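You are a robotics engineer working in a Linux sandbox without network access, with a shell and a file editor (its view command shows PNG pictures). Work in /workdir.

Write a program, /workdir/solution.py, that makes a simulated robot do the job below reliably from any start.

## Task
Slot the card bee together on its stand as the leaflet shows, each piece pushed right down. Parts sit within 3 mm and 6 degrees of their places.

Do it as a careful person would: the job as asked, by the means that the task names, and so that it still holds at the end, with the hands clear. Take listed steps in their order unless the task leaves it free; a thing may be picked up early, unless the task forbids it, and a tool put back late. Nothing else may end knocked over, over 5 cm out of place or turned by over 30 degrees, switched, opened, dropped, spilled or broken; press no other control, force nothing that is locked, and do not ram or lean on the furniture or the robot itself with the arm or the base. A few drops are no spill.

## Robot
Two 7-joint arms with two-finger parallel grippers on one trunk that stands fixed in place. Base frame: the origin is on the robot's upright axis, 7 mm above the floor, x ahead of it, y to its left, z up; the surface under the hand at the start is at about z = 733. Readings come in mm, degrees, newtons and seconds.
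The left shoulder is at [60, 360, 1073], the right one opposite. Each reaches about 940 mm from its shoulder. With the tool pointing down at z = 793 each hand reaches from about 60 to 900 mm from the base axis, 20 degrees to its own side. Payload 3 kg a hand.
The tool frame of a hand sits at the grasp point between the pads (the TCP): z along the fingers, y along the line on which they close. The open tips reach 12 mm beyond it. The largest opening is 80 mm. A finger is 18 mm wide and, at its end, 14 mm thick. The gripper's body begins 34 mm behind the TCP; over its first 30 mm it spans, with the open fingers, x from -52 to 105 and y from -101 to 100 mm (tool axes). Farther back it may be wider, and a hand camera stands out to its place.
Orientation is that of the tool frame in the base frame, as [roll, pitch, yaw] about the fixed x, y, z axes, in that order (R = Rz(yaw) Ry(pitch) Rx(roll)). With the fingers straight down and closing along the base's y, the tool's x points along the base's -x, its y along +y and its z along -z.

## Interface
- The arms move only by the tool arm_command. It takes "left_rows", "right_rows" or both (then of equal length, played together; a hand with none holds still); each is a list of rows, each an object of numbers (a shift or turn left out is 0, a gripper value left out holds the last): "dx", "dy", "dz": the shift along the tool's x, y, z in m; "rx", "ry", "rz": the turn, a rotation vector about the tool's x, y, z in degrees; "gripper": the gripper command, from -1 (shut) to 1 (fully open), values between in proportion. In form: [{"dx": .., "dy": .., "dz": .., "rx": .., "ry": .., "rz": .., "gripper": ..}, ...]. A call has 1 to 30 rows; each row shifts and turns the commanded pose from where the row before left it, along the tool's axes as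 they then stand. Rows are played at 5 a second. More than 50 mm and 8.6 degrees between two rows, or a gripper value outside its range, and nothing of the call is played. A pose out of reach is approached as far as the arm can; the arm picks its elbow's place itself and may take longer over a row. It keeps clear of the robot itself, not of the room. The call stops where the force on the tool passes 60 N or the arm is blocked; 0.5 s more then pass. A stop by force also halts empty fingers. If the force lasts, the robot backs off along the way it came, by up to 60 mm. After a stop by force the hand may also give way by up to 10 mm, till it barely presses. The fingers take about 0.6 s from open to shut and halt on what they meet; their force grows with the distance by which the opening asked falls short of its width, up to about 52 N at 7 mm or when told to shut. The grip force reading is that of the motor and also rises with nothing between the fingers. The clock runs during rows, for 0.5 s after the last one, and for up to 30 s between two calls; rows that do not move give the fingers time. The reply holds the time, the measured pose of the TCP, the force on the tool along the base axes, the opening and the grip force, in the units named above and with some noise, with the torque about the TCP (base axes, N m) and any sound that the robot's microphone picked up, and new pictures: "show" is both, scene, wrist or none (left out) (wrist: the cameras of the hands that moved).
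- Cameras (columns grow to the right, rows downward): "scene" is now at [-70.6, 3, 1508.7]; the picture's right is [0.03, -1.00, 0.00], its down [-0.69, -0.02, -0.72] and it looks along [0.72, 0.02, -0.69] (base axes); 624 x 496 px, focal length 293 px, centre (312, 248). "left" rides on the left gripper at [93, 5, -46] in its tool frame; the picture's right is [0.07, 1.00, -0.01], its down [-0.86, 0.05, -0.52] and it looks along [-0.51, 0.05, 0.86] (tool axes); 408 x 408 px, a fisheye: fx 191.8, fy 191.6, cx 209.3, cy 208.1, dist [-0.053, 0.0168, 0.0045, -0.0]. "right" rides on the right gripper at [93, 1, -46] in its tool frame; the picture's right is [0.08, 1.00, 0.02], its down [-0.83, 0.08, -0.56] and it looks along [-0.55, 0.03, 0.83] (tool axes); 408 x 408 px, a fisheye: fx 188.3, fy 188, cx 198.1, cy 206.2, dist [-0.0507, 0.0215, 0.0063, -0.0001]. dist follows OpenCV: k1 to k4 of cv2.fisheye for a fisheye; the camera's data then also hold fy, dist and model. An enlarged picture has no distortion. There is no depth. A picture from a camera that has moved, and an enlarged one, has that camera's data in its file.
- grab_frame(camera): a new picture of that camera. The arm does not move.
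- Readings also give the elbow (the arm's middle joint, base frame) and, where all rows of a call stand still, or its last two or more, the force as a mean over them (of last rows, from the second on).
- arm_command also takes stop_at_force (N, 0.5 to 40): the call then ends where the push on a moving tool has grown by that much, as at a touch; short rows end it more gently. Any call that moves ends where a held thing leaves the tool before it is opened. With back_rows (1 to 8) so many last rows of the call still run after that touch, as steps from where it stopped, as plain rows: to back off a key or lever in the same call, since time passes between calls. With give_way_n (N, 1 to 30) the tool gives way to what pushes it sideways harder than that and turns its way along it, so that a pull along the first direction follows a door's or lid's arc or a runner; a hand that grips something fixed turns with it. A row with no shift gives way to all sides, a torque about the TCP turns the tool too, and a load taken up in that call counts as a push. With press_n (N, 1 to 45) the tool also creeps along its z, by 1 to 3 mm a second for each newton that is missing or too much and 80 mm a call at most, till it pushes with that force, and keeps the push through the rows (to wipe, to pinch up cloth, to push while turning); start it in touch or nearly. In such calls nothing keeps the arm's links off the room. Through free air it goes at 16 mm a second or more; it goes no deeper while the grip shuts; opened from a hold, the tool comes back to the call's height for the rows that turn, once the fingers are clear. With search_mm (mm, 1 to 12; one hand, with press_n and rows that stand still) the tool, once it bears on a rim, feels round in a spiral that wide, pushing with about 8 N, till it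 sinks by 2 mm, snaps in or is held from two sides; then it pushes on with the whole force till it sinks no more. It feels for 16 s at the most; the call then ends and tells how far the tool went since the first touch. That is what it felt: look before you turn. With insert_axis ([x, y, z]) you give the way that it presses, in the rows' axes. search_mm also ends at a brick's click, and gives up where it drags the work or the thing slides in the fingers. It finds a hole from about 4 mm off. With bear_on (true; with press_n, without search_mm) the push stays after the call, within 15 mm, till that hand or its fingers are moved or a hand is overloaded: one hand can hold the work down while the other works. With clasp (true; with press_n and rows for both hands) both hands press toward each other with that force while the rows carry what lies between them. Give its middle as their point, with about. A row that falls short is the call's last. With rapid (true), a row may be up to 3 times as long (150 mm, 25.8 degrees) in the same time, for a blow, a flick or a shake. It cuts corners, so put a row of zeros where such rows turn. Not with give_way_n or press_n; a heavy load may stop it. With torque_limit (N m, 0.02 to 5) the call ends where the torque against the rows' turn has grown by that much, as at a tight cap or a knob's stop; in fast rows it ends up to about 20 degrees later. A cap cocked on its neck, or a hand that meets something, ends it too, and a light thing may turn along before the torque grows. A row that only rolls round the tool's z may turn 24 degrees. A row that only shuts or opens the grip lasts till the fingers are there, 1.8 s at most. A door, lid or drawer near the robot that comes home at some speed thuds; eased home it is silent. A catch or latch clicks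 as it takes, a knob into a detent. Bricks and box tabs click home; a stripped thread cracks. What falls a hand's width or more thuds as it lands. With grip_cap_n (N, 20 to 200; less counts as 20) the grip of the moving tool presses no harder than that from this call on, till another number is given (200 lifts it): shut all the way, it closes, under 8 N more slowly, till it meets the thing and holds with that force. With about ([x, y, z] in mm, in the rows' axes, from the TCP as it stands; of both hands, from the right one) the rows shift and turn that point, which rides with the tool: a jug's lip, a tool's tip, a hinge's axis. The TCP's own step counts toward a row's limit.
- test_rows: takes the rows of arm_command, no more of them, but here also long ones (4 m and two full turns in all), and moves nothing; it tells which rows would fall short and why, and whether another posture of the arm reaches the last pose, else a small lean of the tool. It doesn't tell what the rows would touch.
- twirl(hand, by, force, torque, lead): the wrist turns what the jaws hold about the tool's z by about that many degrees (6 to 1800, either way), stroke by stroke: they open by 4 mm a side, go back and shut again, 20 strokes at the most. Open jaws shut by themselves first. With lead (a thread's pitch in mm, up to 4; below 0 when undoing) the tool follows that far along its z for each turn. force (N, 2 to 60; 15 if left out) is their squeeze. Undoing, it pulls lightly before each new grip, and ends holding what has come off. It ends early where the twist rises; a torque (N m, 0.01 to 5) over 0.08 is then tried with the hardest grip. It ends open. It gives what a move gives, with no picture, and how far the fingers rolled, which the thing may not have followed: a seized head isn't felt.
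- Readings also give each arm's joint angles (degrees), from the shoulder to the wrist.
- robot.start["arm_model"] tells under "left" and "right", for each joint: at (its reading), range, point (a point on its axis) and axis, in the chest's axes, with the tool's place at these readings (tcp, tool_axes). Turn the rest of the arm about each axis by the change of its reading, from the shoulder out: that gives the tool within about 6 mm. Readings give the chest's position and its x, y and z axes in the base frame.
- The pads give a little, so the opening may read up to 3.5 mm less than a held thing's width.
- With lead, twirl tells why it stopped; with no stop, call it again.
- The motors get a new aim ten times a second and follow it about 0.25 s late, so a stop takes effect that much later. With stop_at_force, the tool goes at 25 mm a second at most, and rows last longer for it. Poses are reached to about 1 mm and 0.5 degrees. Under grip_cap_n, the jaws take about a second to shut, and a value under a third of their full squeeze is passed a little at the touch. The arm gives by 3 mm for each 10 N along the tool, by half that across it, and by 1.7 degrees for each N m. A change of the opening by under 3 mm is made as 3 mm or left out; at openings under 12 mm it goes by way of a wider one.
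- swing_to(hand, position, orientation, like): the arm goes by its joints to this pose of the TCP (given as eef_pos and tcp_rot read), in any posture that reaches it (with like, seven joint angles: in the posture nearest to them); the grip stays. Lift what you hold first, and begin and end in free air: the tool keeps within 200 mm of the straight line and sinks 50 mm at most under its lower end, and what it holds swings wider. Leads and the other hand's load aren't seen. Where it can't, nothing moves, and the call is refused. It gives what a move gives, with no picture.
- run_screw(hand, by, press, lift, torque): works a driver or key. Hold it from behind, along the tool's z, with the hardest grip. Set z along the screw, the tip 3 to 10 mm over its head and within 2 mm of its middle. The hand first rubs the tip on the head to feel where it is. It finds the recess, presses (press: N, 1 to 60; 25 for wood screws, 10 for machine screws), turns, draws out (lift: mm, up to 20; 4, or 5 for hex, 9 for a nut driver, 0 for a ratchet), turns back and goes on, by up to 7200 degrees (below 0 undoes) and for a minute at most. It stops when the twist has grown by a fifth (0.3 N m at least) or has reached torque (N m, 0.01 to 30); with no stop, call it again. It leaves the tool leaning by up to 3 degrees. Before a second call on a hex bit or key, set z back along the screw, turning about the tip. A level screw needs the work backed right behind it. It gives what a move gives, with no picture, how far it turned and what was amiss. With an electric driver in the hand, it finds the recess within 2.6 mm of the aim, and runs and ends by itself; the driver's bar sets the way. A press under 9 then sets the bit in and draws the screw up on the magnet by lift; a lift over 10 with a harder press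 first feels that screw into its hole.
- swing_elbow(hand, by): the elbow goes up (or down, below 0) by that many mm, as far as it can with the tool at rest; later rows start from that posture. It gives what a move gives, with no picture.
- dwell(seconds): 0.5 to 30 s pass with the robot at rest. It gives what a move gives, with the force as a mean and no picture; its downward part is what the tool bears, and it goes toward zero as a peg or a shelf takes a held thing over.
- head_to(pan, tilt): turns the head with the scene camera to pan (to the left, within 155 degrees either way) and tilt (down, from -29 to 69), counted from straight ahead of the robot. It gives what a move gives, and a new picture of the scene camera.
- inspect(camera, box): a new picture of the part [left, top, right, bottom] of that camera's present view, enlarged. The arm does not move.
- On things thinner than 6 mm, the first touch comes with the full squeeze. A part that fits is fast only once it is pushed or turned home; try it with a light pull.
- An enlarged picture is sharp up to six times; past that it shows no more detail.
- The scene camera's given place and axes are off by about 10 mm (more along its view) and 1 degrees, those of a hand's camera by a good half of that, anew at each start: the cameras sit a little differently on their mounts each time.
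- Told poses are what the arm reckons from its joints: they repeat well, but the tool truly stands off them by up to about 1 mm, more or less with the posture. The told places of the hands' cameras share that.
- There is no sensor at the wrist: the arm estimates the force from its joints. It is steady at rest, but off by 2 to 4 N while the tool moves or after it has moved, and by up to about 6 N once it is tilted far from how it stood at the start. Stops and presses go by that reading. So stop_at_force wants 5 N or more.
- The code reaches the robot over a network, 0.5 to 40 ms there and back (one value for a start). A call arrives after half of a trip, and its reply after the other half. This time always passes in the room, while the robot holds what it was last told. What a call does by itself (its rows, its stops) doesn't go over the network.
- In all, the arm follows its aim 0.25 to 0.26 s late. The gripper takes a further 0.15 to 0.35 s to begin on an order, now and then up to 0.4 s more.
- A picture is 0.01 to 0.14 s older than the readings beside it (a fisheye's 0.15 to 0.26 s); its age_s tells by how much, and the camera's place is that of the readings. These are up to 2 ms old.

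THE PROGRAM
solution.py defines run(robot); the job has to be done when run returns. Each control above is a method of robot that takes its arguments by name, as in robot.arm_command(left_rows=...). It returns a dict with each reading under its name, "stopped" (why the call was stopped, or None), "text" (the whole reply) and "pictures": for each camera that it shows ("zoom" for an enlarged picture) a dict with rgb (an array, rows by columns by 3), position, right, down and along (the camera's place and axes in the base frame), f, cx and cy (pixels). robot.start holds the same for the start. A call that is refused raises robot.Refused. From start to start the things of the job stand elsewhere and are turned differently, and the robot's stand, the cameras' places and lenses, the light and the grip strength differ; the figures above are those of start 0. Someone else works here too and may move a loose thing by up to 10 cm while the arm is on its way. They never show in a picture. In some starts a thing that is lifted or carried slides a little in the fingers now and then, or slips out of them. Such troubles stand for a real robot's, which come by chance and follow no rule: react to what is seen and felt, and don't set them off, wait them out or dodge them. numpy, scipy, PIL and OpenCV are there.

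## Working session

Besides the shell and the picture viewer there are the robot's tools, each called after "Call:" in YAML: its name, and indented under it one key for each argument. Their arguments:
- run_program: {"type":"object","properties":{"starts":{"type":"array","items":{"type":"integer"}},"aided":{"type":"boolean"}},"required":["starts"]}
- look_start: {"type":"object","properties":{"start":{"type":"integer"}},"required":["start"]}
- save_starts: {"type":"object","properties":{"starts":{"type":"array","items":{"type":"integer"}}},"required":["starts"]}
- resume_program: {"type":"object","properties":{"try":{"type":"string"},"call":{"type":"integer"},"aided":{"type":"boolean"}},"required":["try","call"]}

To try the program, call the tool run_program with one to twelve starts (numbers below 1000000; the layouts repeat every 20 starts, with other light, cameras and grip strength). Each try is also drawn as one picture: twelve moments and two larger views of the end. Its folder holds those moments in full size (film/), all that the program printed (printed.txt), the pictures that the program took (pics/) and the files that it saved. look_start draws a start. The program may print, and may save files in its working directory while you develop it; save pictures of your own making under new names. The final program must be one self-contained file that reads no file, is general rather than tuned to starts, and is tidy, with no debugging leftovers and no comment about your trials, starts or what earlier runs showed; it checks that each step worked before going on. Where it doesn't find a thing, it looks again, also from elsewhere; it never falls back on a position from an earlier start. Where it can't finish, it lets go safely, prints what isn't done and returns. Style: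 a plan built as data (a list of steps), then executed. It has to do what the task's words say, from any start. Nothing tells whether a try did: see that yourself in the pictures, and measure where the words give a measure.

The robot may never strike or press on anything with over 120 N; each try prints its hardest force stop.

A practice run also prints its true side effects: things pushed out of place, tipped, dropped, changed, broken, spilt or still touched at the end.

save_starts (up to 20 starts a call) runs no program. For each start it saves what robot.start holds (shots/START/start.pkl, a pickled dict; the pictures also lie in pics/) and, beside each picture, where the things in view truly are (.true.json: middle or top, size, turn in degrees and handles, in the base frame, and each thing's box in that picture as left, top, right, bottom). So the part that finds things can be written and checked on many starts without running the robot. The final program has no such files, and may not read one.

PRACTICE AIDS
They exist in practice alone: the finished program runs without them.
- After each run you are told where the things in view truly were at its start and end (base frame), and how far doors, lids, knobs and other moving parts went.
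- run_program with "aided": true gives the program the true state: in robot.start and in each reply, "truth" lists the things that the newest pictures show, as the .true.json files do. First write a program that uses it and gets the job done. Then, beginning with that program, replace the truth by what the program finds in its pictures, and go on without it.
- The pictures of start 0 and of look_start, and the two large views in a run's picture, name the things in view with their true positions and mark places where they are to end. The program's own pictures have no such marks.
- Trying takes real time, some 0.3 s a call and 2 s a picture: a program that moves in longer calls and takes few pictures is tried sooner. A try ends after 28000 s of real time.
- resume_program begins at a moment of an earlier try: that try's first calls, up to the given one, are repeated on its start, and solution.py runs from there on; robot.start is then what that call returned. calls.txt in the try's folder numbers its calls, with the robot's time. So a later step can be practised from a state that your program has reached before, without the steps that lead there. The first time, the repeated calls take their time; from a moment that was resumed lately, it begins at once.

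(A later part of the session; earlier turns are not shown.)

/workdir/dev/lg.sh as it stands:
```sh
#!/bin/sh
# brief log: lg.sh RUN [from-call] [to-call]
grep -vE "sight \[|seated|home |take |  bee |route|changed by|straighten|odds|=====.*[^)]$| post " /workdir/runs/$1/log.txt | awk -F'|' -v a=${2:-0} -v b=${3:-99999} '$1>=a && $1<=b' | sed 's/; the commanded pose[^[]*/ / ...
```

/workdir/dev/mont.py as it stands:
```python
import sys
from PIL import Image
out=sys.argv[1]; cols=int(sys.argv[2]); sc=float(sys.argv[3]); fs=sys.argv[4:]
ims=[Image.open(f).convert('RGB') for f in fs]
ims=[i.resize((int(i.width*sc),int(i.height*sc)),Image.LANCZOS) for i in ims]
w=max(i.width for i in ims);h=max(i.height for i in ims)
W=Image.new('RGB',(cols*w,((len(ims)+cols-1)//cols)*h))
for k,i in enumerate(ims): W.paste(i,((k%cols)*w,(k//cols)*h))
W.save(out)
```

Call:
run_program:
  starts: [601,604,607,615,618,619,602,608,609,610]

```text
start 601: the program ran to its end; ended at 647 s after 466 calls; force stops 0; side effects: none; picture: runs/049_start601/film.png
truly, at the start (base frame, mm): bee stand middle [718.0, -176.0, 765.0], turned -139.0 degrees; card bee body middle [787.0, 164.0, 800.0], turned -77.0 degrees; small black card disc middle [617.0, 218.0, 782.0], turned 103.0 degrees; yellow card disc middle [639.0, 143.0, 788.0], turned 108.0 degrees; large black card disc middle [627.0, 176.0, 792.0], turned 103.0 degrees; yellow card disc middle [657.0, 47.0, 788.0], turned 103.0 degrees; small black card disc middle [647.0, 90.0, 782.0], turned 103.0 degrees; card wing middle [714.0, 221.0, 797.0], turned -77.0 degrees; card wing middle [733.0, 140.0, 797.0], turned -77.0 degrees; card feeler piece middle [735.0, 22.0, 787.0], turned -75.0 degrees;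 bee parts rack middle [699.0, 132.0, 761.0], turned -77.0 degrees
truly, at the end (base frame, mm): bee stand middle [500.0, -180.0, 765.0], turned -65.0 degrees; card bee body middle [500.0, -179.0, 806.0], turned -65.0 degrees; small black card disc middle [485.0, -148.0, 824.0], turned -65.0 degrees; yellow card disc middle [495.0, -169.0, 825.0], turned -65.0 degrees; large black card disc middle [505.0, -190.0, 825.0], turned 116.0 degrees; yellow card disc middle [515.0, -212.0, 825.0], turned -65.0 degrees; small black card disc middle [525.0, -233.0, 824.0], turned 116.0 degrees; card wing middle [519.0, -183.0, 871.0], turned -64.0 degrees; card wing middle [491.0, -197.0, 871.0], turned -64.0 degrees; card feeler piece middle [468.0, -112.0, 853.0], turned 116.0 degrees

start 604: the program ran to its end; ended at 756 s after 503 calls; force stops 0; side effects: none; picture: runs/049_start604/film.png
truly, at the start (base frame, mm): bee stand middle [653.0, -367.0, 753.0], turned -61.0 degrees; card bee body middle [825.0, -108.0, 789.0], turned -105.0 degrees; small black card disc middle [663.0, 2.0, 770.0], turned 84.0 degrees; yellow card disc middle [654.0, -88.0, 777.0], turned 84.0 degrees; large black card disc middle [656.0, -34.0, 781.0], turned 83.0 degrees; yellow card disc middle [645.0, -179.0, 777.0], turned 84.0 degrees; small black card disc middle [649.0, -134.0, 770.0], turned -95.0 degrees; card wing middle [758.0, -27.0, 786.0], turned -96.0 degrees; card wing middle [750.0, -113.0, 786.0], turned -96.0 degrees; card feeler piece middle [709.0, -244.0, 776.0], turned 65.0 degrees
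truly, at the end (base frame, mm): bee stand middle [481.0, -190.0, 753.0], turned -65.0 degrees; card bee body middle [481.0, -189.0, 795.0], turned -65.0 degrees; small black card disc middle [466.0, -157.0, 815.0], turned 115.0 degrees; yellow card disc middle [476.0, -179.0, 815.0], turned 115.0 degrees; large black card disc middle [487.0, -201.0, 815.0], turned 118.0 degrees; yellow card disc middle [496.0, -223.0, 815.0], turned 115.0 degrees; small black card disc middle [507.0, -245.0, 815.0], turned -66.0 degrees; card wing middle [502.0, -193.0, 863.0], turned -62.0 degrees; card wing middle [471.0, -209.0, 863.0], turned -63.0 degrees; card feeler piece middle [449.0, -120.0, 844.0], turned 115.0 degrees

start 607: the program ran to its end; ended at 717 s after 482 calls; force stops 0; side effects: none; picture: runs/049_start607/film.png
truly, at the start (base frame, mm): bee stand middle [651.0, -301.0, 751.0], turned -99.0 degrees; card bee body middle [758.0, 7.0, 789.0], turned -94.0 degrees; small black card disc middle [598.0, 120.0, 769.0], turned 86.0 degrees; yellow card disc middle [591.0, 23.0, 776.0], turned 86.0 degrees; large black card disc middle [594.0, 72.0, 780.0], turned 86.0 degrees; yellow card disc middle [584.0, -73.0, 776.0], turned 86.0 degrees; small black card disc middle [585.0, -34.0, 769.0], turned 83.0 degrees; card wing middle [700.0, 91.0, 786.0], turned -94.0 degrees; card wing middle [693.0, 0.0, 786.0], turned -94.0 degrees; card feeler piece middle [659.0, -114.0, 775.0], turned 90.0 degrees; bee leaflet middle [907.0, -232.0, 866.0], turned -91.0 degrees; bee parts rack middle [656.0, 3.0, 746.0], turned -94.0 degrees
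truly, at the end (base frame, mm): bee stand middle [472.0, -194.0, 751.0], turned -65.0 degrees; card bee body middle [472.0, -193.0, 796.0], turned -66.0 degrees; small black card disc middle [456.0, -159.0, 816.0], turned 114.0 degrees; yellow card disc middle [467.0, -183.0, 816.0], turned 114.0 degrees; large black card disc middle [478.0, -205.0, 817.0], turned 113.0 degrees; yellow card disc middle [488.0, -229.0, 816.0], turned 114.0 degrees; small black card disc middle [499.0, -252.0, 816.0], turned -66.0 degrees; card wing middle [494.0, -199.0, 867.0], turned -69.0 degrees; card wing middle [461.0, -212.0, 867.0], turned -66.0 degrees; card feeler piece middle [439.0, -120.0, 847.0], turned 112.0 degrees

start 615: the program ran to its end; ended at 750 s after 488 calls; force stops 0; side effects: none; picture: runs/049_start615/film.png
truly, at the start (base frame, mm): bee stand middle [677.0, -206.0, 752.0], turned -94.0 degrees; card bee body middle [778.0, 146.0, 787.0], turned -73.0 degrees; small black card disc middle [594.0, 182.0, 769.0], turned 108.0 degrees; yellow card disc middle [622.0, 111.0, 775.0], turned 111.0 degrees; large black card disc middle [608.0, 140.0, 779.0], turned 108.0 degrees; yellow card disc middle [650.0, 13.0, 775.0], turned 108.0 degrees; small black card disc middle [636.0, 56.0, 769.0], turned 108.0 degrees; card wing middle [691.0, 194.0, 784.0], turned -72.0 degrees; card wing middle [718.0, 114.0, 784.0], turned -72.0 degrees; card feeler piece middle [744.0, -1.0, 775.0], turned 107.0 degrees; bee parts rack middle [685.0, 103.0, 748.0], turned -72.0 degrees; bee leaflet middle [978.0, -175.0, 869.0], turned -87.0 degrees; crimper frame middle [912.0, -249.0, 1418.0], turned -87.0 degrees; top plate middle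 [879.0, -442.0, 1381.0], turned -87.0 degrees
truly, at the end (base frame, mm): bee stand middle [562.0, -122.0, 752.0], turned -64.0 degrees; card bee body middle [561.0, -121.0, 793.0], turned -64.0 degrees; small black card disc middle [546.0, -90.0, 812.0], turned 116.0 degrees; yellow card disc middle [556.0, -111.0, 813.0], turned 116.0 degrees; large black card disc middle [567.0, -132.0, 813.0], turned 115.0 degrees; yellow card disc middle [577.0, -154.0, 813.0], turned 115.0 degrees; small black card disc middle [587.0, -175.0, 812.0], turned 116.0 degrees; card wing middle [582.0, -125.0, 860.0], turned -65.0 degrees; card wing middle [552.0, -140.0, 860.0], turned -65.0 degrees; card feeler piece middle [529.0, -54.0, 841.0], turned -64.0 degrees

start 618: the program ran to its end; ended at 2378 s after 1388 calls; force stops 0; side effects: none; picture: runs/049_start618/film.png
truly, at the start (base frame, mm): bee stand middle [645.0, -124.0, 755.0], turned -62.0 degrees; card bee body middle [691.0, 213.0, 791.0], turned -73.0 degrees; small black card disc middle [517.0, 242.0, 772.0], turned 89.0 degrees; yellow card disc middle [540.0, 171.0, 779.0], turned -73.0 degrees; large black card disc middle [527.0, 214.0, 783.0], turned 107.0 degrees; yellow card disc middle [573.0, 76.0, 779.0], turned 111.0 degrees; small black card disc middle [553.0, 128.0, 772.0], turned -73.0 degrees; card wing middle [612.0, 266.0, 788.0], turned -73.0 degrees; card wing middle [637.0, 185.0, 788.0], turned -73.0 degrees; card feeler piece middle [642.0, 75.0, 778.0], turned 122.0 degrees; bee parts rack middle [603.0, 175.0, 751.0], turned -73.0 degrees; bee leaflet middle [921.0, -11.0, 872.0], turned -87.0 degrees
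truly, at the end (base frame, mm): bee stand middle [502.0, -181.0, 755.0], turned -65.0 degrees; card bee body middle [501.0, -180.0, 797.0], turned -65.0 degrees; small black card disc middle [486.0, -148.0, 816.0], turned 115.0 degrees; yellow card disc middle [497.0, -170.0, 817.0], turned 115.0 degrees; large black card disc middle [507.0, -192.0, 817.0], turned -62.0 degrees; yellow card disc middle [517.0, -213.0, 817.0], turned -65.0 degrees; small black card disc middle [527.0, -235.0, 816.0], turned -65.0 degrees; card wing middle [521.0, -184.0, 864.0], turned -63.0 degrees; card wing middle [491.0, -199.0, 864.0], turned 115.0 degrees; card feeler piece middle [469.0, -112.0, 845.0], turned -65.0 degrees
large disc onto the middle: the left arm was stopped on its way
rear small disc: the left arm was stopped on its way
rear small disc: the left arm fell short of its aim
rear small disc: the left arm did not get to its aim
near wing: the left arm was stopped on its way
near wing: the left arm was stopped on its way

start 619: the program ran to its end; ended at 797 s after 553 calls; force stops 1, the hardest at 60 N; side effects: none; picture: runs/049_start619/film.png
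truly, at the start (base frame, mm): bee stand middle [722.0, -169.0, 755.0], turned -117.0 degrees; card bee body middle [790.0, 119.0, 792.0], turned -92.0 degrees; small black card disc middle [636.0, 220.0, 772.0], turned 88.0 degrees; yellow card disc middle [632.0, 130.0, 779.0], turned 88.0 degrees; large black card disc middle [636.0, 184.0, 783.0], turned 85.0 degrees; yellow card disc middle [628.0, 39.0, 779.0], turned 88.0 degrees; small black card disc middle [630.0, 84.0, 772.0], turned 88.0 degrees; card wing middle [732.0, 196.0, 789.0], turned -92.0 degrees; card wing middle [729.0, 111.0, 789.0], turned -92.0 degrees; card feeler piece middle [699.0, -7.0, 778.0], turned 89.0 degrees; bee parts rack middle [694.0, 112.0, 751.0], turned -92.0 degrees
truly, at the end (base frame, mm): bee stand middle [553.0, -132.0, 755.0], turned -65.0 degrees; card bee body middle [553.0, -131.0, 798.0], turned -65.0 degrees; small black card disc middle [538.0, -99.0, 817.0], turned 114.0 degrees; yellow card disc middle [548.0, -121.0, 817.0], turned 115.0 degrees; large black card disc middle [558.0, -143.0, 817.0], turned 116.0 degrees; yellow card disc middle [568.0, -165.0, 817.0], turned 115.0 degrees; small black card disc middle [578.0, -187.0, 817.0], turned 115.0 degrees; card wing middle [573.0, -135.0, 865.0], turned -64.0 degrees; card wing middle [543.0, -150.0, 865.0], turned -66.0 degrees; card feeler piece middle [521.0, -62.0, 846.0], turned 114.0 degrees
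near wing: the wing is not where it was

start 602: the program ran to its end; ended at 981 s after 638 calls; force stops 0; side effects: none; picture: runs/049_start602/film.png
truly, at the start (base frame, mm): bee stand middle [724.0, -182.0, 755.0], turned -76.0 degrees; card bee body middle [858.0, 87.0, 789.0], turned -105.0 degrees; small black card disc middle [734.0, 222.0, 771.0], turned 72.0 degrees; yellow card disc middle [707.0, 139.0, 777.0], turned 72.0 degrees; large black card disc middle [721.0, 180.0, 781.0], turned 72.0 degrees; yellow card disc middle [688.0, 65.0, 777.0], turned 67.0 degrees; small black card disc middle [692.0, 110.0, 771.0], turned 62.0 degrees; card wing middle [817.0, 174.0, 786.0], turned -108.0 degrees; card wing middle [791.0, 97.0, 786.0], turned -108.0 degrees; card feeler piece middle [744.0, 3.0, 777.0], turned 69.0 degrees; bee parts rack middle [759.0, 107.0, 751.0], turned -108.0 degrees; bee leaflet middle [994.0, -174.0, 872.0], turned -94.0 degrees
truly, at the end (base frame, mm): bee stand middle [592.0, -90.0, 755.0], turned -65.0 degrees; card bee body middle [591.0, -90.0, 795.0], turned -65.0 degrees; small black card disc middle [577.0, -59.0, 813.0], turned 115.0 degrees; yellow card disc middle [587.0, -80.0, 814.0], turned 115.0 degrees; large black card disc middle [596.0, -101.0, 814.0], turned 115.0 degrees; yellow card disc middle [606.0, -122.0, 814.0], turned 115.0 degrees; small black card disc middle [616.0, -143.0, 813.0], turned 115.0 degrees; card wing middle [582.0, -108.0, 860.0], turned -64.0 degrees; card wing middle [611.0, -94.0, 860.0], turned -65.0 degrees; card feeler piece middle [561.0, -24.0, 841.0], turned 115.0 degrees
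large disc onto the middle: the left arm was stopped on its way

start 608: the program ran to its end; ended at 2383 s after 1281 calls; force stops 0; side effects: none; picture: runs/049_start608/film.png
truly, at the start (base frame, mm): bee stand middle [627.0, -340.0, 749.0], turned -56.0 degrees; card bee body middle [716.0, -77.0, 783.0], turned -103.0 degrees; small black card disc middle [594.0, 42.0, 765.0], turned 77.0 degrees; yellow card disc middle [572.0, -29.0, 771.0], turned 74.0 degrees; large black card disc middle [592.0, 7.0, 775.0], turned 77.0 degrees; yellow card disc middle [557.0, -110.0, 771.0], turned 86.0 degrees; small black card disc middle [565.0, -80.0, 765.0], turned 77.0 degrees; card wing middle [677.0, 3.0, 780.0], turned -103.0 degrees; card wing middle [659.0, -74.0, 780.0], turned -103.0 degrees; card feeler piece middle [611.0, -175.0, 771.0], turned 77.0 degrees; bee parts rack middle [628.0, -66.0, 746.0], turned -103.0 degrees; bee leaflet middle [875.0, -352.0, 867.0], turned -95.0 degrees; crimper frame middle [822.0, -428.0, 1410.0], turned -95.0 degrees
truly, at the end (base frame, mm): bee stand middle [458.0, -232.0, 749.0], turned -65.0 degrees; card bee body middle [458.0, -231.0, 788.0], turned -65.0 degrees; small black card disc middle [444.0, -201.0, 806.0], turned 115.0 degrees; yellow card disc middle [453.0, -221.0, 806.0], turned 115.0 degrees; large black card disc middle [463.0, -242.0, 807.0], turned 115.0 degrees; yellow card disc middle [472.0, -262.0, 806.0], turned 115.0 degrees; small black card disc middle [482.0, -282.0, 806.0], turned -65.0 degrees; card wing middle [477.0, -235.0, 851.0], turned -63.0 degrees; card wing middle [449.0, -248.0, 851.0], turned -65.0 degrees; card feeler piece middle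 [428.0, -168.0, 833.0], turned 114.0 degrees
body into the stand: the left arm was stopped on its way
body into the stand: the body does not come free
body into the stand: the right arm fell short of its aim

start 609: the program ran to its end; ended at 1359 s after 868 calls; force stops 0; side effects: none; picture: runs/049_start609/film.png
truly, at the start (base frame, mm): bee stand middle [597.0, -219.0, 763.0], turned -88.0 degrees; card bee body middle [749.0, 76.0, 798.0], turned -99.0 degrees; small black card disc middle [608.0, 200.0, 779.0], turned -101.0 degrees; yellow card disc middle [598.0, 102.0, 786.0], turned 81.0 degrees; large black card disc middle [598.0, 133.0, 789.0], turned 71.0 degrees; yellow card disc middle [585.0, 16.0, 786.0], turned 81.0 degrees; small black card disc middle [598.0, 46.0, 779.0], turned 94.0 degrees; card wing middle [702.0, 156.0, 795.0], turned -99.0 degrees; card wing middle [689.0, 74.0, 795.0], turned -99.0 degrees; card feeler piece middle [648.0, -36.0, 785.0], turned -99.0 degrees; bee parts rack middle [656.0, 79.0, 759.0], turned -99.0 degrees; bee leaflet middle [897.0, -155.0, 880.0], turned -102.0 degrees
truly, at the end (base frame, mm): bee stand middle [440.0, -230.0, 763.0], turned -66.0 degrees; card bee body middle [440.0, -229.0, 804.0], turned -66.0 degrees; small black card disc middle [426.0, -198.0, 822.0], turned 115.0 degrees; yellow card disc middle [435.0, -219.0, 822.0], turned 115.0 degrees; large black card disc middle [445.0, -240.0, 823.0], turned 114.0 degrees; yellow card disc middle [455.0, -261.0, 822.0], turned 115.0 degrees; small black card disc middle [464.0, -283.0, 822.0], turned 115.0 degrees; card wing middle [702.0, 156.0, 795.0], turned -99.0 degrees; card wing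 middle [689.0, 74.0, 795.0], turned -99.0 degrees; card feeler piece middle [447.0, 562.0, 749.0], turned 97.0 degrees
feelers onto the head: the left arm was stopped on its way
feelers onto the head: the feeler piece did not slide along
feelers onto the head: the feeler piece did not slide along
feelers onto the head: the feeler piece did not slide along
feelers onto the head: the feeler piece did not slide along
feelers onto the head: the feeler piece did not slide along
feelers onto the head: the feeler piece did not slide along
feelers onto the head: the feeler piece did not slide along
Not done: feelers onto the head; check what the wings will cover; far wing; near wing; slide the rack back; check the whole bee

start 610: the program ran to its end; ended at 687 s after 472 calls; force stops 0; side effects: none; picture: runs/049_start610/film.png
truly, at the start (base frame, mm): bee stand middle [709.0, -172.0, 746.0], turned -87.0 degrees; card bee body middle [801.0, 133.0, 780.0], turned -94.0 degrees; small black card disc middle [658.0, 204.0, 762.0], turned 96.0 degrees; yellow card disc middle [665.0, 127.0, 769.0], turned -83.0 degrees; large black card disc middle [668.0, 171.0, 772.0], turned 95.0 degrees; yellow card disc middle [676.0, 44.0, 769.0], turned 96.0 degrees; small black card disc middle [665.0, 91.0, 762.0], turned 114.0 degrees; card wing middle [750.0, 196.0, 777.0], turned -84.0 degrees; card wing middle [759.0, 117.0, 777.0], turned -84.0 degrees; card feeler piece middle [753.0, -4.0, 768.0], turned -84.0 degrees; bee parts rack middle [726.0, 113.0, 743.0], turned -84.0 degrees; crimper frame middle [891.0, -262.0, 1411.0], turned -94.0 degrees; top plate middle [840.0, -453.0, 1376.0], turned -94.0 degrees; bee leaflet middle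 [963.0, -129.0, 864.0], turned -94.0 degrees
truly, at the end (base frame, mm): bee stand middle [562.0, -130.0, 746.0], turned -65.0 degrees; card bee body middle [562.0, -130.0, 786.0], turned -65.0 degrees; small black card disc middle [548.0, -100.0, 803.0], turned -65.0 degrees; yellow card disc middle [557.0, -120.0, 804.0], turned -65.0 degrees; large black card disc middle [567.0, -140.0, 804.0], turned 114.0 degrees; yellow card disc middle [576.0, -161.0, 804.0], turned 114.0 degrees; small black card disc middle [585.0, -182.0, 803.0], turned 115.0 degrees; card wing middle [581.0, -133.0, 848.0], turned -66.0 degrees; card wing middle [553.0, -147.0, 848.0], turned -66.0 degrees; card feeler piece middle [532.0, -66.0, 831.0], turned -66.0 degrees
```

```bash
cd /workdir && sh dev/lg.sh 049_start609 290 620 | grep -v "askew\|drawn" | cut -c1-150
```

```text
311|638s ! arm_command {} left joints allow a turn about the tool's z of: [290, -90.0] stopped in row 13 (left hand): the held thing left the tool [48
311|638s TROUBLE the left arm was stopped on its way
311|638s ===== feelers onto the head (recover)
330|657s refind stand [ 440.4 -229.3 749.3] [0.78, 0.87, 0.93, 0.94, 0.94, 0.94, 0.95] [d035]
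340|671s refind rack [654.3 80. 749.1] [0.88, 0.79, 0.87] [d036]
354|702s seek feeler piece [ 536. -128. 751.8] [ 551.9 -132.3 751.1] [-0, -0, 1.0] 0.8338030576705933 [d037]
365|714s edge (1, 0, 0) [-7.9 -2.3 0. 0. 0. 0.7] [d039]
365|714s miss [629.8 598.6 176.1] -319.8
365|715s push feeler piece [ 551.9 -132.3 750.3] [ 515.5 -105.9 750.3] 88
382|736s stroke left [ 570.4 -151.9 762.3] 108 0 39 -2.2 [-0.1 -0.2 0.5] [-0.8 1.7 0.7]
388|740s lying [-1.1 1.2 0.9] 0.69 [d040]
388|740s miss [615.1 513.8 87.2] -259.1
388|741s push feeler piece [ 516.8 -105.1 750.3] [435.9 -46.3 750.3] 44
401|757s stroke left [ 514.6 -106.4 762.3] 60 0 35 -2.1 [ 0.4 0. -0.1] [-1.6 2. 1.9]
407|763s lying [-1.8 -6.5 2.7] 0.85 [d041]
407|763s miss [621.5 409. 40.9] -167.2
407|763s push feeler piece [439.1 -52.1 750.3] [421.3 117. 750.3] 41
419|781s stroke left [443.4 -50.3 762.3] -54 0 40 -2.0 [-0.7 -0.4 0.2] [-0.8 1.2 0.8]
425|785s lying [-1. 1. 0.3] 0.77 [d042]
425|785s miss [496.4 323.4 -0.3] -130.1
425|785s push feeler piece [420.8 118.3 750.3] [448. 376.9 750.3] 0
437|800s stroke left [416.4 92.8 762.3] 90 0 63 -2.4 [-0.6 -0.5 0.3] [0. 1.2 1. ]
443|804s lying [1.8 0.9 0.8] 0.0 [d043]
443|804s TROUBLE the feeler piece did not slide along
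443|804s ===== feelers onto the head (recover)
457|818s refind stand [ 440.2 -229. 749.3] [0.89, 0.88, 0.97, 0.94, 0.94, 0.93, 0.87] [d044]
467|831s refind rack [654.4 79.9 749.1] [0.87, 0.87, 0.89] [d045]
483|861s seek feeler piece [440. 160. 751.8] [423.6 159.4 751.1] [-0, -0, 1.0] 0.8302014470100403 [d046]
494|872s edge (1, 0, 0) [ 0.8 0.4 0. 0. 0. -0.2] [d048]
494|872s miss [464.7 315.4 -18.6] -131.4
494|872s push feeler piece [423.6 159.4 750.3] [504. 406.7 750.3] -19
507|890s stroke left [395.7 134.3 762.3] 78 0 22 -2.3 [ 0. 0.9 -0.4] [0.5 1.3 1. ]
513|894s lying [-23.4 -81.5 157.6] 0.01 [d049]
513|894s TROUBLE the feeler piece did not slide along
513|894s ===== feelers onto the head (recover)
530|912s refind stand [ 440.5 -229.2 749.3] [0.87, 0.88, 0.96, 0.93, 0.93, 0.93, 0.88] [d050]
541|926s refind rack [654.8 80. 749.1] [0.88, 0.87, 0.87] [d051]
555|954s seek feeler piece [472. 272. 751.8] [479.1 280.9 750.9] [-0.01, 0.01, 1.0] 0.8660492300987244 [d052]
566|963s edge (1, 0, 0) [-1.7 -0.7 0. 0. 0. 0.3] [d054]
566|963s miss [282. 315.4 93.9] -184.9
566|963s push feeler piece [479.1 280.9 750.3] [451.9 539.5 750.3] 94
583|980s stroke left [477.4 287.9 762.3] 54 0 47 -2.6 [ 0.1 0. -0.1] [-1.3 1.7 0.9]
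589|984s lying [-38.8 -82.3 172.1] 0.0 [d055]
589|984s TROUBLE the feeler piece did not slide along
589|984s ===== feelers onto the head (recover)
604|998s refind stand [ 440.3 -229.5 749.3] [0.85, 0.87, 0.97, 0.93, 0.92, 0.94, 0.89] [d056]
614|1010s refind rack [655.3 79.8 749.1] [0.89, 0.85, 0.86] [d057]
```

```bash
cd /workdir && cat runs/049_*/log.txt | grep drawn | sed 's/.*drawn \[\(.*\)\] \[.*/\1/' | awk -F', ' '{printf "%.2f\n",$1-$2}' | sort -n | head -8 | tr '\n' ' '; echo; grep -n -B6 -A6 "passed 60\|force on the tool" runs/049_start619/log.txt | cut -c1-260 | head -40
```

```text
0.06 0.24 0.26 0.26 0.26 0.26 0.26 0.29 
1-0|0s ===== find the things 
2-17|20s pads left [ 6.1  0.4 -6.5 -0.3  0.4  0. ] [0.59, 0.59, 0.58, 0.3, 0.28, 0.27, 0.23, 0.2]
3-24|37s pads right [ 0.8  1.  -4.7  0.1  0.1 -0.2] [0.65, 0.65, 0.65, 0.65, 0.65, 0.38, 0.34, 0.31]
4:44|222s   ! arm_command {'stop_at_force': 6} left joints allow a turn about the tool's z of: [280.0, -140.0] stopped in row 12 (left hand): the force on the tool changed by as much as was asked; the commanded pose now lies on the row's line, as far along as 
5-44|222s felt -1.2052596946113
6-44|232s survey [0.82, 0.92, 0.85, 0.82, 0.87, 0.84, 0.86, 0.86, 0.94, 0.89, 0.95] [d001]
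7-44|235s ===== bring the rack within reach 
8:51|259s   ! arm_command {'stop_at_force': 6} left joints allow a turn about the tool's z of: [300.0, -130.0] stopped in row 13 (left hand): the force on the tool changed by as much as was asked; the commanded pose now lies on the row's line, as far along as 
9-54|302s stroke left [581.2  64.9 763. ] 178 20 76 -1.2 [-1.8 -2.4 -5.2] [-0.7 -3.2 14.1]
10-68|323s refind rack [692.1 223.8 740.3] [0.8, 0.83, 0.84, 0.86, 0.81, 0.9, 0.86, 0.94, 0.87, 0.93] [d002]
11-68|326s ===== set out the stand 
12-82|343s post [-0.2  0.4  0.3] 0.9109125 [d003]
13-82|343s ===== body into the stand 
14-90|350s take body [-0.1 -0.  -0.9 -1.1 -0.7 -0.4] [ 0.3  0.2  0.5 -0.2  0.5  0.3] [ 0.1 -0.3  0.8] [0.85, 0.79] 0 [d004]
--
121-478|927s sight [ 1.5  0.3 -0.1  0.   0.   0.2] [ 0.8 -0.1 -2.  -0.2 -0.2 -0.2] [ 0.2  0.2 -0.1  0.1 -0.3  0.1] [ 0.7 -1.1  0.4] [0.94, 0.86, 0.83, 0.85] [d053]
122-483|940s sight [-0.8  0.   0.   0.   0.   0.2] [-0.1 -0.1  1.3 -0.1 -0.1  0.5] [-0.1 -0.2  0.1 -0.   0.1 -0. ] [-0.   1.2 -0.6] [0.95, 0.9, 0.93, 0.74] [d054]
123-486|948s sink [ 0.4  1.   2.4  0.3 -0.2 -0.1]
124-491|958s home True [ 0.3 -1.  -1.2 -0.4  0.  -0.2] [-1.8  0.3  2.2] 3.0
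125-497|968s seated [-0.1 -0.4 -0.8  0.   0.2 -1.5] [-0.1  0.1 -0.1 -0.2  0.8  1.4] [0.87, 0.86, 0.86, 0.85, 0.88, 0.85, 0.9, 0.89, 0.95, 0.9] [d055]
126-497|968s ===== slide the rack back 
127:504|974s   ! arm_command {'stop_at_force': 6} left joints allow a turn about the tool's z of: [280.0, -150.0] stopped in row 12 (left hand): the force on the tool changed by as much as was asked; the commanded pose now lies on the row's line, as far along 
128-505|978s stroke left [583.4 178.  762. ] 177 10 76 -1.3 [-0.3 -0.9 -5.5] [-1.8  2.7  9.1]
129-519|994s refind rack [691.2 153.7 740.4] [0.88] [d056]
130:523|998s   ! arm_command {'stop_at_force': 6} left joints allow a turn about the tool's z of: [280.0, -140.0] stopped in row 12 (left hand): the force on the tool passed its limit at 60 N (the readings are from after the stop); the commanded pose is now th
131-524|1000s stroke left [584.7 145.4 762. ] -179 10 76 -1.0 [-2.8  0.4 -4.9] [-1.2  4.6 17.9]
132-538|1014s refind rack [693.2 124.2 740.4] [0.88] [d057]
133-538|1015s ===== check the whole bee 
134-541|1018s post [ 0.9  0.2 -0.3] 0.7910954 [d058]
135-548|1026s   bee body [ 0.4  0.1  0.4  0.2 -0.1 -0.3] 0.83
136-548|1026s   bee large black disc [-0.2  0.2 -0.  -0.   0.4  1.6] 0.93
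```

```bash
cd /workdir && sh dev/lg.sh 049_start609 615 900 | grep -E "seek|push|stroke|lying|miss" | cut -c1-150; python dev/mont.py tmp/m.jpg 3 0.6 runs/049_start609/d04[1-3].jpg runs/049_start609/d049.jpg runs/049_start609/d055.jpg runs/049_start609/d061.jpg; sed -n 130p runs/049_start619/log.txt
```

```text
628|1035s seek feeler piece [512. 304. 751.8] [513.1 318.5 751.2] [-0.01, 0.01, 1.0] 0.8567593097686768 [d058]
638|1045s miss [249.1 316. 52.3] -205.6
638|1045s push feeler piece [513.1 318.5 750.3] [432.7 565.8 750.3] 52
651|1060s stroke left [507.6 322.6 762.3] 96 0 47 -2.7 [-0.8 0.5 -0.5] [-1.4 1.7 0.4]
657|1064s lying [ 27.1 -44.3 173. ] 0.04 [d061]
696|1108s seek feeler piece [520. 440. 751.8] [511.6 447. 749.7] [-0, -0, 1.0] 0.7132462859153748 [d064]
707|1118s miss [157.8 260.4 6.5] -187.2
707|1118s push feeler piece [511.6 447. 750.3] [413.2 673.3 750.3] 7
719|1133s stroke left [504.7 422.1 762.3] 84 0 63 -2.5 [-0.2 0.3 -0.2] [-0.7 1.7 1.2]
725|1137s lying [-0.6 -0.4 2.4] 0.0 [d067]
764|1191s seek feeler piece [488. 488. 751.8] [477.3 485.2 749.8] [-0.01, 0.01, 1.0] 0.6980379819869995 [d070]
775|1203s miss [152.1 229.1 -36.4] -159.0
775|1203s push feeler piece [477.3 485.2 750.3] [413.4 672.8 750.3] -36
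786|1216s stroke left [487.9 462.7 762.3] 126 0 64 -2.5 [ 0.5 0.1 -0.9] [-0.4 2.5 0.8]
792|1220s lying [-0.1 -0.8 -0.4] 0.0 [d073]
833|1268s seek feeler piece [472. 496. 751.8] [468.2 491.5 749.6] [-0.01, 0, 1.0] 0.7125318050384521 [d076]
844|1279s miss [152.4 229. -57.1] -159.8
844|1279s push feeler piece [468.2 491.5 750.3] [413.7 673.1 750.3] -57
857|1295s stroke left [460.2 455.5 762.3] 108 0 21 -2.4 [-0.3 0.5 -0.9] [-1. 2.3 0.8]
863|1299s lying [ 41.6 -57.1 79.7] 0.15 [d079]
523|998s   ! arm_command {'stop_at_force': 6} left joints allow a turn about the tool's z of: [280.0, -140.0] stopped in row 12 (left hand): the force on the tool passed its limit at 60 N (the readings are from after the stop); the commanded pose is now the measured one [584.1, 145.4, 761.0] [-0.4, 0.3, -0.6] 75.6
```

View /workdir/tmp/m.jpg

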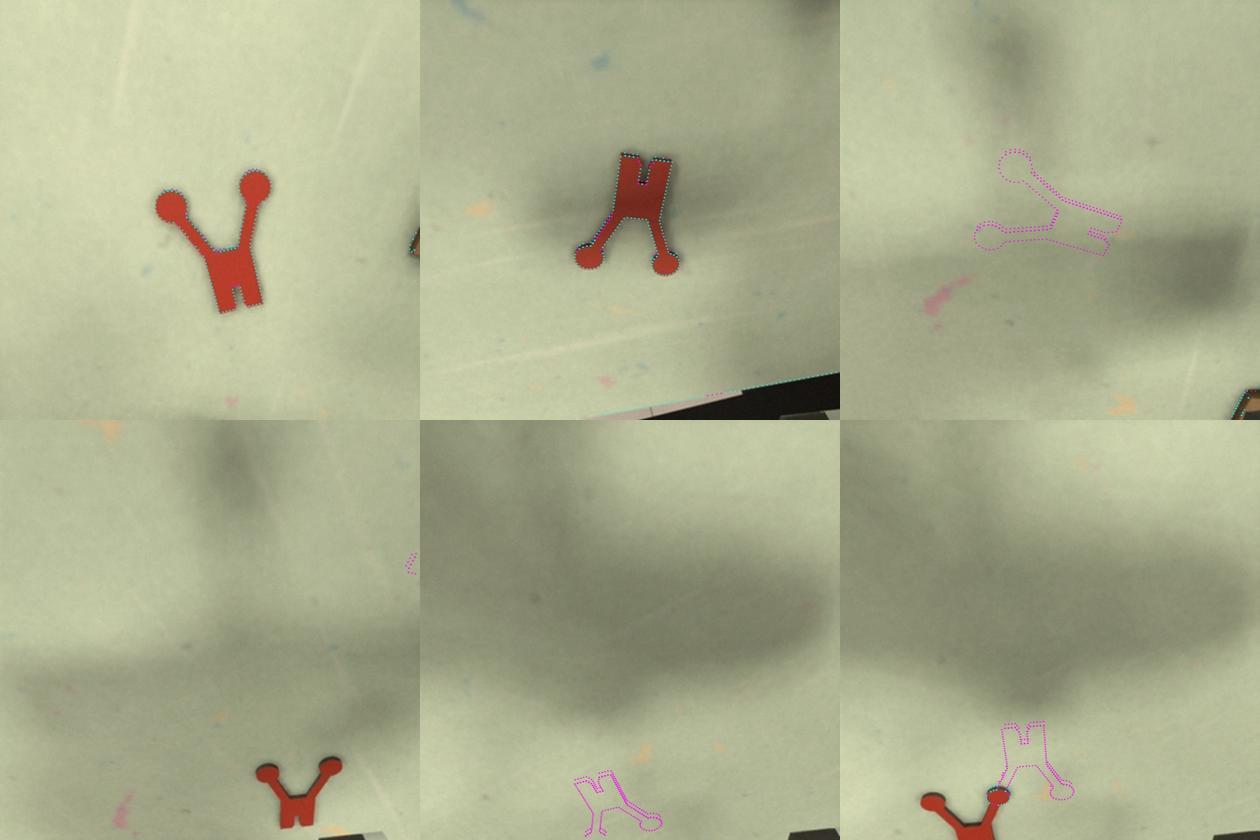

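```bash
cd /workdir && sh dev/lg.sh 049_start608 60 1000 | grep -v "askew\|drawn\|refind\| edge \|miss " | cut -c1-140 | head -130
```

```text
98|389s ! arm_command {} left joints allow a turn about the tool's z of: [170, -190.0] stopped in row 12 (left hand): the held thing left th
98|389s TROUBLE the left arm was stopped on its way
98|389s ===== body into the stand (recover)
141|458s seek body [ 600. -128. 739.] [623.2 -92.1 743.4] [-0.01, -0.05, 1.0] 0.8283397555351257 [d008]
146|482s slide body -1.8 2.0 20 18 [-23.3 5.6]
152|496s stroke left [ 685.1 -122.3 751.7] -43 20 26 -1.8 [-0.1 -0.1 -0. ] [ 2.5 -0.7 2.4]
194|556s seek body [ 624. -104. 739.] [607.8 -77.4 743.4] [-0.02, -0.06, 1.0] 0.8094311952590942 [d012]
194|577s slide body -1.8 2.0 0 22 [-30. -0.8]
200|594s stroke left [654.9 -72.2 750.1] 92 0 6 -2.5 [-0.6 -0.2 0. ] [2.9 0.3 1.5]
241|656s seek body [576. -80. 739.] [580.2 -53.2 744.3] [-0.02, -0.1, 0.99] 0.7991156578063965 [d015]
241|745s slide body -1.8 1.0 42 7 [-20.5 -12.5]
247|766s stroke right [670.8 -7.1 761.9] 121 42 6 -4.8 [ 0.2 0.1 -0.1] [ 1.4 -0.7 -0.5]
285|826s seek body [568. -96. 739.] [569.4 -61.2 743.9] [-0.02, -0.09, 1.0] 0.8008491396903992 [d018]
289|860s slide body -1.8 0.0 42 5 [ 0.3 -12. ]
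295|874s stroke left [560. -17.9 762.1] 61 42 26 -4.5 [ 0.2 -0.6 0.4] [2.8 0.1 4.2]
336|931s seek body [568. -96. 739.] [569.7 -65.4 742.8] [-0.04, -0.06, 1.0] 0.8287062644958496 [d021]
342|988s slide body -1.8 0.0 42 5 [ -4.2 -17.5]
349|1005s stroke right [575.5 -22. 760.7] 46 42 26 -2.0 [1. 0.9 0.2] [ 0. 0.2 -0.6]
389|1056s seek body [568. -96. 739.] [570.6 -65.4 742. ] [-0.05, -0.06, 1.0] 0.7957650423049927 [d024]
399|1124s slide body 3 0 12 4 [ -8.6 -15.8]
405|1134s stroke left [541.9 -71.3 756.1] -119 12 6 -1.3 [-0.8 -1. -2.8] [2.8 2.3 5.5]
446|1187s seek body [ 560. -104. 739.] [562.4 -81. 741.7] [-0.05, -0.06, 1.0] 0.8294839262962341 [d027]
452|1221s slide body -1.8 0.0 -20 4 [15.5 -9.1]
458|1237s stroke right [490.3 -45.7 755.2] 180 20 6 -5.2 [-0.4 0.3 -0.4] [-0.4 1.3 -0.5]
496|1284s seek body [ 576. -120. 739.] [578.4 -90. 742.5] [-0.04, -0.06, 1.0] 0.8064148426055908 [d030]
500|1303s slide body -1.8 2.0 0 8 [-17.4 4.7]
506|1315s stroke left [ 672.2 -106.1 750.7] 165 0 26 -3.3 [-0.4 0.3 -0.4] [1.8 1.6 1.6]
547|1363s seek body [ 560. -120. 739.] [559. -91.4 742.6] [-0.03, -0.06, 1.0] 0.8045783638954163 [d033]
547|1363s TROUBLE the body does not come free
547|1363s ===== body into the stand (recover)
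584|1409s seek body [ 560. -120. 739.] [559. -91.6 742.7] [-0.03, -0.06, 1.0] 0.8267329931259155 [d036]
589|1423s slide body -1.8 2.0 42 7 [ 29.6 -29.8]
593|1430s ! arm_command {} right hand out of reach, approached as far as the arm can: row 4 (row 4: joint 6, 7 at its end (1 is at the shoul
593|1430s TROUBLE the right arm fell short of its aim
593|1430s ===== body into the stand (recover)
634|1483s seek body [ 560. -120. 739.] [560.1 -91.6 741.7] [-0.04, -0.06, 1.0] 0.8209020495414734 [d040]
639|1499s slide body -1.8 1.0 0 8 [ 38. -38.4]
645|1515s stroke right [509.3 -49.9 751.1] -135 0 6 -4.1 [-0.2 -0.4 0.3] [-1.2 1.3 0. ]
683|1565s seek body [ 592. -160. 739.] [ 589.2 -129.6 737.8] [-0.01, 0, 1.0] 0.8636159896850586 [d044]
693|1581s push body [ 589.2 -129.6 737.5] [ 593.9 -174.4 737.5] 0
701|1590s stroke right [ 597. -121.3 749.5] -132 0 76 -2.4 [-0.4 0.7 0.8] [-0.2 -3. 0.2]
707|1593s lying [-2.1 1.3 -2.9] 0.9 [d046]
707|1593s push body [ 595.4 -173.3 737.5] [ 572.9 -134.3 737.5] 0
715|1601s stroke right [ 615.1 -235.2 749.5] 113 0 16 -2.4 [0. 0.1 0. ] [0.2 0.5 1.8]
721|1604s lying [-2.9 0.7 0.1] 0.88 [d047]
721|1605s push body [ 575.3 -132.6 737.5] [545.2 -99.1 737.5] -35
732|1617s stroke right [ 567.4 -169.8 749.5] -72 0 74 -2.4 [-0.4 -0.7 -0.1] [-0.8 -1.8 0.2]
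738|1621s lying [-1.5 -2.8 -2.7] 0.89 [d048]
738|1622s push body [ 545.5 -103. 737.5] [447.7 -82.2 737.5] -35
749|1634s stroke right [547.2 -90.7 749.5] -156 0 77 -2.4 [-0.2 -0.7 0.4] [-1. -0.7 1.4]
755|1638s lying [-2.8 2.2 -4.1] 0.9 [d049]
755|1638s push body [449.8 -83.3 737.5] [364.8 63.9 737.5] 0
765|1652s stroke right [ 478.2 -110.7 749.5] 126 0 40 -2.5 [0.6 0.3 0. ] [ 0.8 -2. -1.4]
771|1655s lying [-8.7 -4.6 9.5] 0.86 [d050]
809|1701s seek body [416. 16. 739.] [368.9 54.6 738.3] [-0, -0.01, 1.0] 0.8152195811271667 [d053]
814|1707s push body [368.9 54.6 737.5] [449.3 301.9 737.5] 35
826|1725s stroke left [319.7 12.1 749.5] 46 0 16 -2.3 [ 0.3 0.1 -0.1] [2.8 1.2 0.8]
832|1730s lying [-39.8 2.4 -23.4] 0.86 [d055]
832|1730s push body [483.7 291.8 737.5] [491.8 509.8 737.5] 47
844|1750s stroke left [520. 276.6 749.5] 147 0 40 -2.1 [ 0.1 -0.4 0.6] [0.6 0.4 1.3]
850|1753s lying [ 2.7 -9. 6. ] 0.86 [d056]
850|1753s push body [491.6 502.5 737.5] [464.1 566.8 737.5] -6
860|1763s stroke left [509.2 439.9 749.5] 111 0 16 -2.2 [ 0.8 0.4 -0. ] [1.2 2.8 2.3]
866|1768s lying [-4.9 -0.7 -0.2] 0.85 [d057]
866|1768s push body [469. 567.3 737.5] [464.9 583.3 737.5] 0
874|1774s stroke left [479.8 503.2 749.5] 105 0 16 -2.2 [ 0.7 0. -0.2] [-0.9 2.5 1.9]
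880|1777s lying [-0.5 -0.3 -0.6] 0.86 [d058]
907|1814s sink [ 0. -0.1 3.3 0.2 0.2 0. ]
948|1865s sink [ 0.6 -0.1 3. 0. 0.1 -0. ]
986|1913s sink [-0.1 -0.5 25.7 0.1 -0.2 0.3]
994|1925s sink [ 0.6 0.4 1.2 -0.1 0.1 0.1]
```

```bash
cd /workdir && grep -n "^CARD\|^TIP\|^FINGER\|^BODY\|^FEELERS\|^WING\|_DISC =\|^REACH" -A3 src/a_geometry.py src/c_robot.py | cut -c1-170 | head -60
```

```text
src/a_geometry.py:119:CARD = 3.0
src/a_geometry.py-120-
src/a_geometry.py-121-# Points on a shape's surface: the normal of their face, the way into that face, and its colour.
src/a_geometry.py-122-Marks = namedtuple("Marks", "points normals inward colours")
--
src/a_geometry.py:301:BODY = Shape("body", Card([
src/a_geometry.py-302-    (BLACK, ABDOMEN), (BLACK, HEAD), (BLACK, TAB), (BLACK, np.array([(66, -7), (87, 0), (66, 7)])),
src/a_geometry.py-303-    (GREEN, np.minimum(TAB, (8, -27))), (YELLOW, np.minimum(HEAD, (-67.5, 25))),
src/a_geometry.py-304-    *((YELLOW, np.clip(ABDOMEN, (x - 12, -25), (x + 12, 27))[np.abs(ABDOMEN[:, 0] - x) < 15]) for x in (-24, 24)),
--
src/a_geometry.py:306:LARGE_DISC = disc("large black disc", BLACK, 38, slot(-17, 22, 35), slot(17, 22, 35))
src/a_geometry.py:307:YELLOW_DISC = disc("yellow disc", YELLOW, 34)
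src/a_geometry.py:308:SMALL_DISC = disc("small black disc", BLACK, 27)
src/a_geometry.py:309:FEELERS = Shape("feeler piece", Card([
src/a_geometry.py-310-    (RED, mirrored([(11, -12), (11, 18), (21.7, 42), (16.5, 43), (5.2, 18)])),
src/a_geometry.py-311-    (RED, oval(-19, 43, 7, 7)), (RED, oval(19, 43, 7, 7)), slot(0, 0, -12)]))
src/a_geometry.py:312:WING = Shape("wing", Card([
src/a_geometry.py-313-    (WHITE, mirrored([(13.5, -12), (13.5, 3.5), (25.5, 25.3)])), (WHITE, oval(0, 39, 29, 29)), slot(0, 0, -12)]))
src/a_geometry.py-314-
src/a_geometry.py-315-# What stands on the rack: the piece, where its holder is, the holder's length, and whether it runs along y.
--
src/a_geometry.py:330:FINGER = Shape("finger", Box((-9, 9), (0, 14.5), (-7, 12), BLACK, 2), Box((-10, 10), (8, 18), (-9, -5), spacing=2),
src/a_geometry.py-331-               Box((-10, 10), (10, 22), (-15, -9), spacing=2), Box((-10, 10), (12, 26), (-34, -15), spacing=2))
src/a_geometry.py-332-PALM = Shape("palm", Box((-23, 23), (-102, 102), (-60, -34), spacing=5),
src/a_geometry.py-333-             Box((-54, 34), (-102, 102), (-110, -56), spacing=8), Box((-55, 55), (-55, 55), (-260, -100), spacing=15),
--
src/a_geometry.py:336:TIP = 12.0
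--
src/c_robot.py:5:REACH = 778.0
src/c_robot.py-6-FULL_STRETCH = 716.0
src/c_robot.py-7-
src/c_robot.py-8-
```

```bash
cd /workdir && sh dev/lg.sh 049_start618 60 1500 | grep -v "askew\|drawn\|refind\| edge \|miss \|sink\|stroke" | cut -c1-130 | head -90
```

```text
114|350s ! arm_command {} left joints allow a turn about the tool's z of: [320, -60.0] stopped in row 26 (left hand): the held thi
114|350s TROUBLE the left arm was stopped on its way
114|350s ===== large disc onto the middle (recover)
158|426s seek large black disc [ 392. -216. 743.8] [ 390.7 -216.3 741.5] [-0.03, 0, 1.0] 0.8108446002006531 [d012]
168|441s push large black disc [ 390.7 -216.3 742.3] [338.2 -54.6 742.3] -100
170|443s ! arm_command {} left hand out of reach, approached as far as the arm can: row 9 (row 9: the arm would meet the robot's b
193|476s lying [ -1.2 3.4 -32.8] 0.84 [d015]
193|476s push large black disc [335.3 -56.9 742.3] [415.7 190.4 742.3] -61
213|502s lying [ 1.4 -0.4 -30.7] 0.92 [d016]
213|502s push large black disc [416.4 191.2 742.3] [406. 290.6 742.3] -35
231|520s lying [ -1. 2.7 -15. ] 0.89 [d017]
231|520s push large black disc [403. 290.4 742.3] [469.9 364.7 742.3] -11
245|534s lying [-0.5 -0.1 -4.1] 0.91 [d018]
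245|534s push large black disc [469.8 364.2 742.3] [389.5 611.4 742.3] 0
263|561s lying [ 1.7 -2.9 -13.6] 0.86 [d019]
263|561s push large black disc [392.7 612.3 742.3] [274.9 673.9 742.3] -18
280|578s lying [ 0.8 0.8 -2.3] 0.92 [d020]
280|579s push large black disc [274.3 674.9 742.3] [215.8 687.3 742.3] -2
294|591s lying [-1.3 1.2 1.4] 0.9 [d021]
294|591s push large black disc [214.3 686.4 742.3] [202.8 690.8 742.3] 1
308|600s lying [0.7 0.2 0.9] 0.92 [d022]
480|848s ! arm_command {} left joints allow a turn about the tool's z of: [310, -110.0] stopped in row 7 (left hand): the held thi
480|848s TROUBLE the left arm was stopped on its way
480|848s ===== rear small disc (recover)
524|912s seek small black disc [400. 80. 767.8] [389.4 77.6 766.5] [0.29, -0.96, 0.0] 0.97607421875 [d046]
587|990s seek small black disc [328. 632. 751.8] [328.6 631.6 742.1] [-0.05, 0.01, 1.0] 0.7547164559364319 [d051]
593|997s push small black disc [328.6 631.6 742.3] [262.1 702.9 742.3] 23
609|1012s lying [-2.7 -7.6 0.7] 0.86 [d053]
609|1012s push small black disc [268.7 698.3 742.3] [204.1 717.7 742.3] 1
624|1023s lying [ 0. -2. 0.8] 0.88 [d054]
624|1023s push small black disc [206.1 717.2 742.3] [190.3 722.2 742.3] 1
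638|1034s lying [-0.1 -0.4 0.7] 0.84 [d055]
653|1059s ! arm_command {} left hand out of reach, approached as far as the arm can: row 19 (row 19: joint 4 at its end (1 is at t
654|1060s ! arm_command {} left hand out of reach, approached as far as the arm can: row 1 (row 1: joint 4 at its end (1 is at the
654|1060s TROUBLE the left arm fell short of its aim
654|1060s ===== rear small disc (recover)
656|1062s ! arm_command {} left hand out of reach, approached as far as the arm can: row 2 (row 2: joint 4 at its end (1 is at the
659|1066s ! arm_command {} left hand out of reach, approached as far as the arm can: row 1 (row 1: joint 4 at its end (1 is at the
659|1066s REFUSED swing_to it found no way there; nothing moved
660|1066s TROUBLE the left arm did not get to its aim
660|1066s ===== rear small disc (recover)
663|1072s REFUSED swing_to it found no way there; nothing moved
748|1213s inspected [d067]
802|1313s ! arm_command {} left joints allow a turn about the tool's z of: [190, -200.0] stopped in row 4 (left hand): the held th
802|1313s TROUBLE the left arm was stopped on its way
802|1313s ===== near wing (recover)
843|1363s seek wing [824. 168. 759.8] [832.9 167.2 757.6] [-0.61, 0.03, 0.79] 0.35004809498786926 [d077]
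852|1380s seek wing [656. 136. 791.8] [649.1 142.2 792.4] [0.96, 0.29, 0.01] 0.9303526878356934 [d078]
874|1402s ! arm_command {} left joints allow a turn about the tool's z of: [190, -190.0] stopped in row 6 (left hand): the held th
874|1402s TROUBLE the left arm was stopped on its way
874|1402s ===== near wing (recover)
917|1454s seek wing [664. 0. 743.8] [663. 2.1 746.2] [0.02, -0.09, 1.0] 0.792050838470459 [d084]
922|1471s slide wing -1.8 2.0 0 12 [-36.8 -39.5]
969|1538s seek wing [624. -32. 743.8] [622.4 -25.6 742.4] [-0, -0.02, 1.0] 0.919989824295044 [d088]
974|1548s push wing [622.4 -25.6 742.3] [592.3 -59. 742.3] -51
993|1568s lying [ 13.1 -12.6 -23.5] 0.94 [d090]
993|1573s push wing [604.5 -49.8 742.3] [560.4 -40.4 742.3] -74
1015|1596s lying [ 9.9 14.5 -40.8] 0.95 [d091]
1054|1675s seek wing [552. -48. 743.8] [551.8 -47.9 740.9] [-0.02, -0, 1.0] 0.893013596534729 [d094]
1060|1692s push wing [551.8 -47.9 742.3] [507.8 -38.5 742.3] 0
1075|1708s lying [ 0.7 -0.8 -0.9] 0.93 [d096]
1075|1726s push wing [508.4 -38. 742.3] [463.4 -38. 742.3] 35
1092|1745s lying [-10.6 -4.8 7.7] 0.93 [d097]
1092|1789s push wing [471.4 -36.6 742.3] [427.4 -45.9 742.3] 35
1109|1811s lying [-3.1 -1.8 8.5] 0.93 [d098]
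1109|1846s push wing [425.9 -43.8 742.3] [462.3 -17.3 742.3] -48
1128|1874s lying [ 2.3 2.7 -11.2] 0.94 [d099]
1128|1913s push wing [462.6 -21.6 742.3] [418.6 -31. 742.3] 35
1145|1941s lying [-1.8 -3.1 0.9] 0.93 [d100]
1145|1960s push wing [420.4 -28.2 742.3] [442.9 10.8 742.3] -47
1163|1982s lying [ -1. 2.6 -17.1] 0.87 [d101]
1163|1983s push wing [447. 1.4 742.3] [380.1 75.7 742.3] -64
1184|2007s lying [-18.9 27.1 -79.3] 0.92 [d102]
1184|2007s push wing [365.1 28.5 742.3] [417.6 190.2 742.3] -79
1206|2031s lying [ 3.2 0.4 -3.4] 0.93 [d103]
1206|2031s push wing [417.6 191.6 742.3] [412.9 236.3 742.3] -35
1224|2046s lying [-3.2 0.2 7.3] 0.92 [d104]
1224|2046s push wing [413.5 236.8 742.3] [408.8 281.6 742.3] 0
1238|2057s lying [ 0.5 0.1 -1.3] 0.93 [d105]
1238|2057s push wing [408.7 281.5 742.3] [422.6 324.3 742.3] -35
1255|2071s lying [ 9.1 -8.5 -34.4] 0.92 [d106]
1255|2072s push wing [414.5 310.1 742.3] [464.5 396.7 742.3] 35
1269|2085s lying [-64.3 4.3 12.6] 0.95 [d107]
1269|2085s push wing [442.4 343.5 742.3] [469.6 602.1 742.3] 16
1288|2111s lying [ 1.2 -1.9 -3. ] 0.92 [d108]
1288|2111s push wing [471.4 601.1 742.3] [265.2 685.5 742.3] -3
1305|2132s lying [ 7.7 -2.3 -11.5] 0.93 [d109]
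1305|2132s push wing [268.4 686.1 742.3] [205.9 684.7 742.3] -12
1320|2145s lying [-0.6 -0.3 1.6] 0.94 [d110]
1320|2145s push wing [206.3 684.9 742.3] [194.5 689.4 742.3] 2
```

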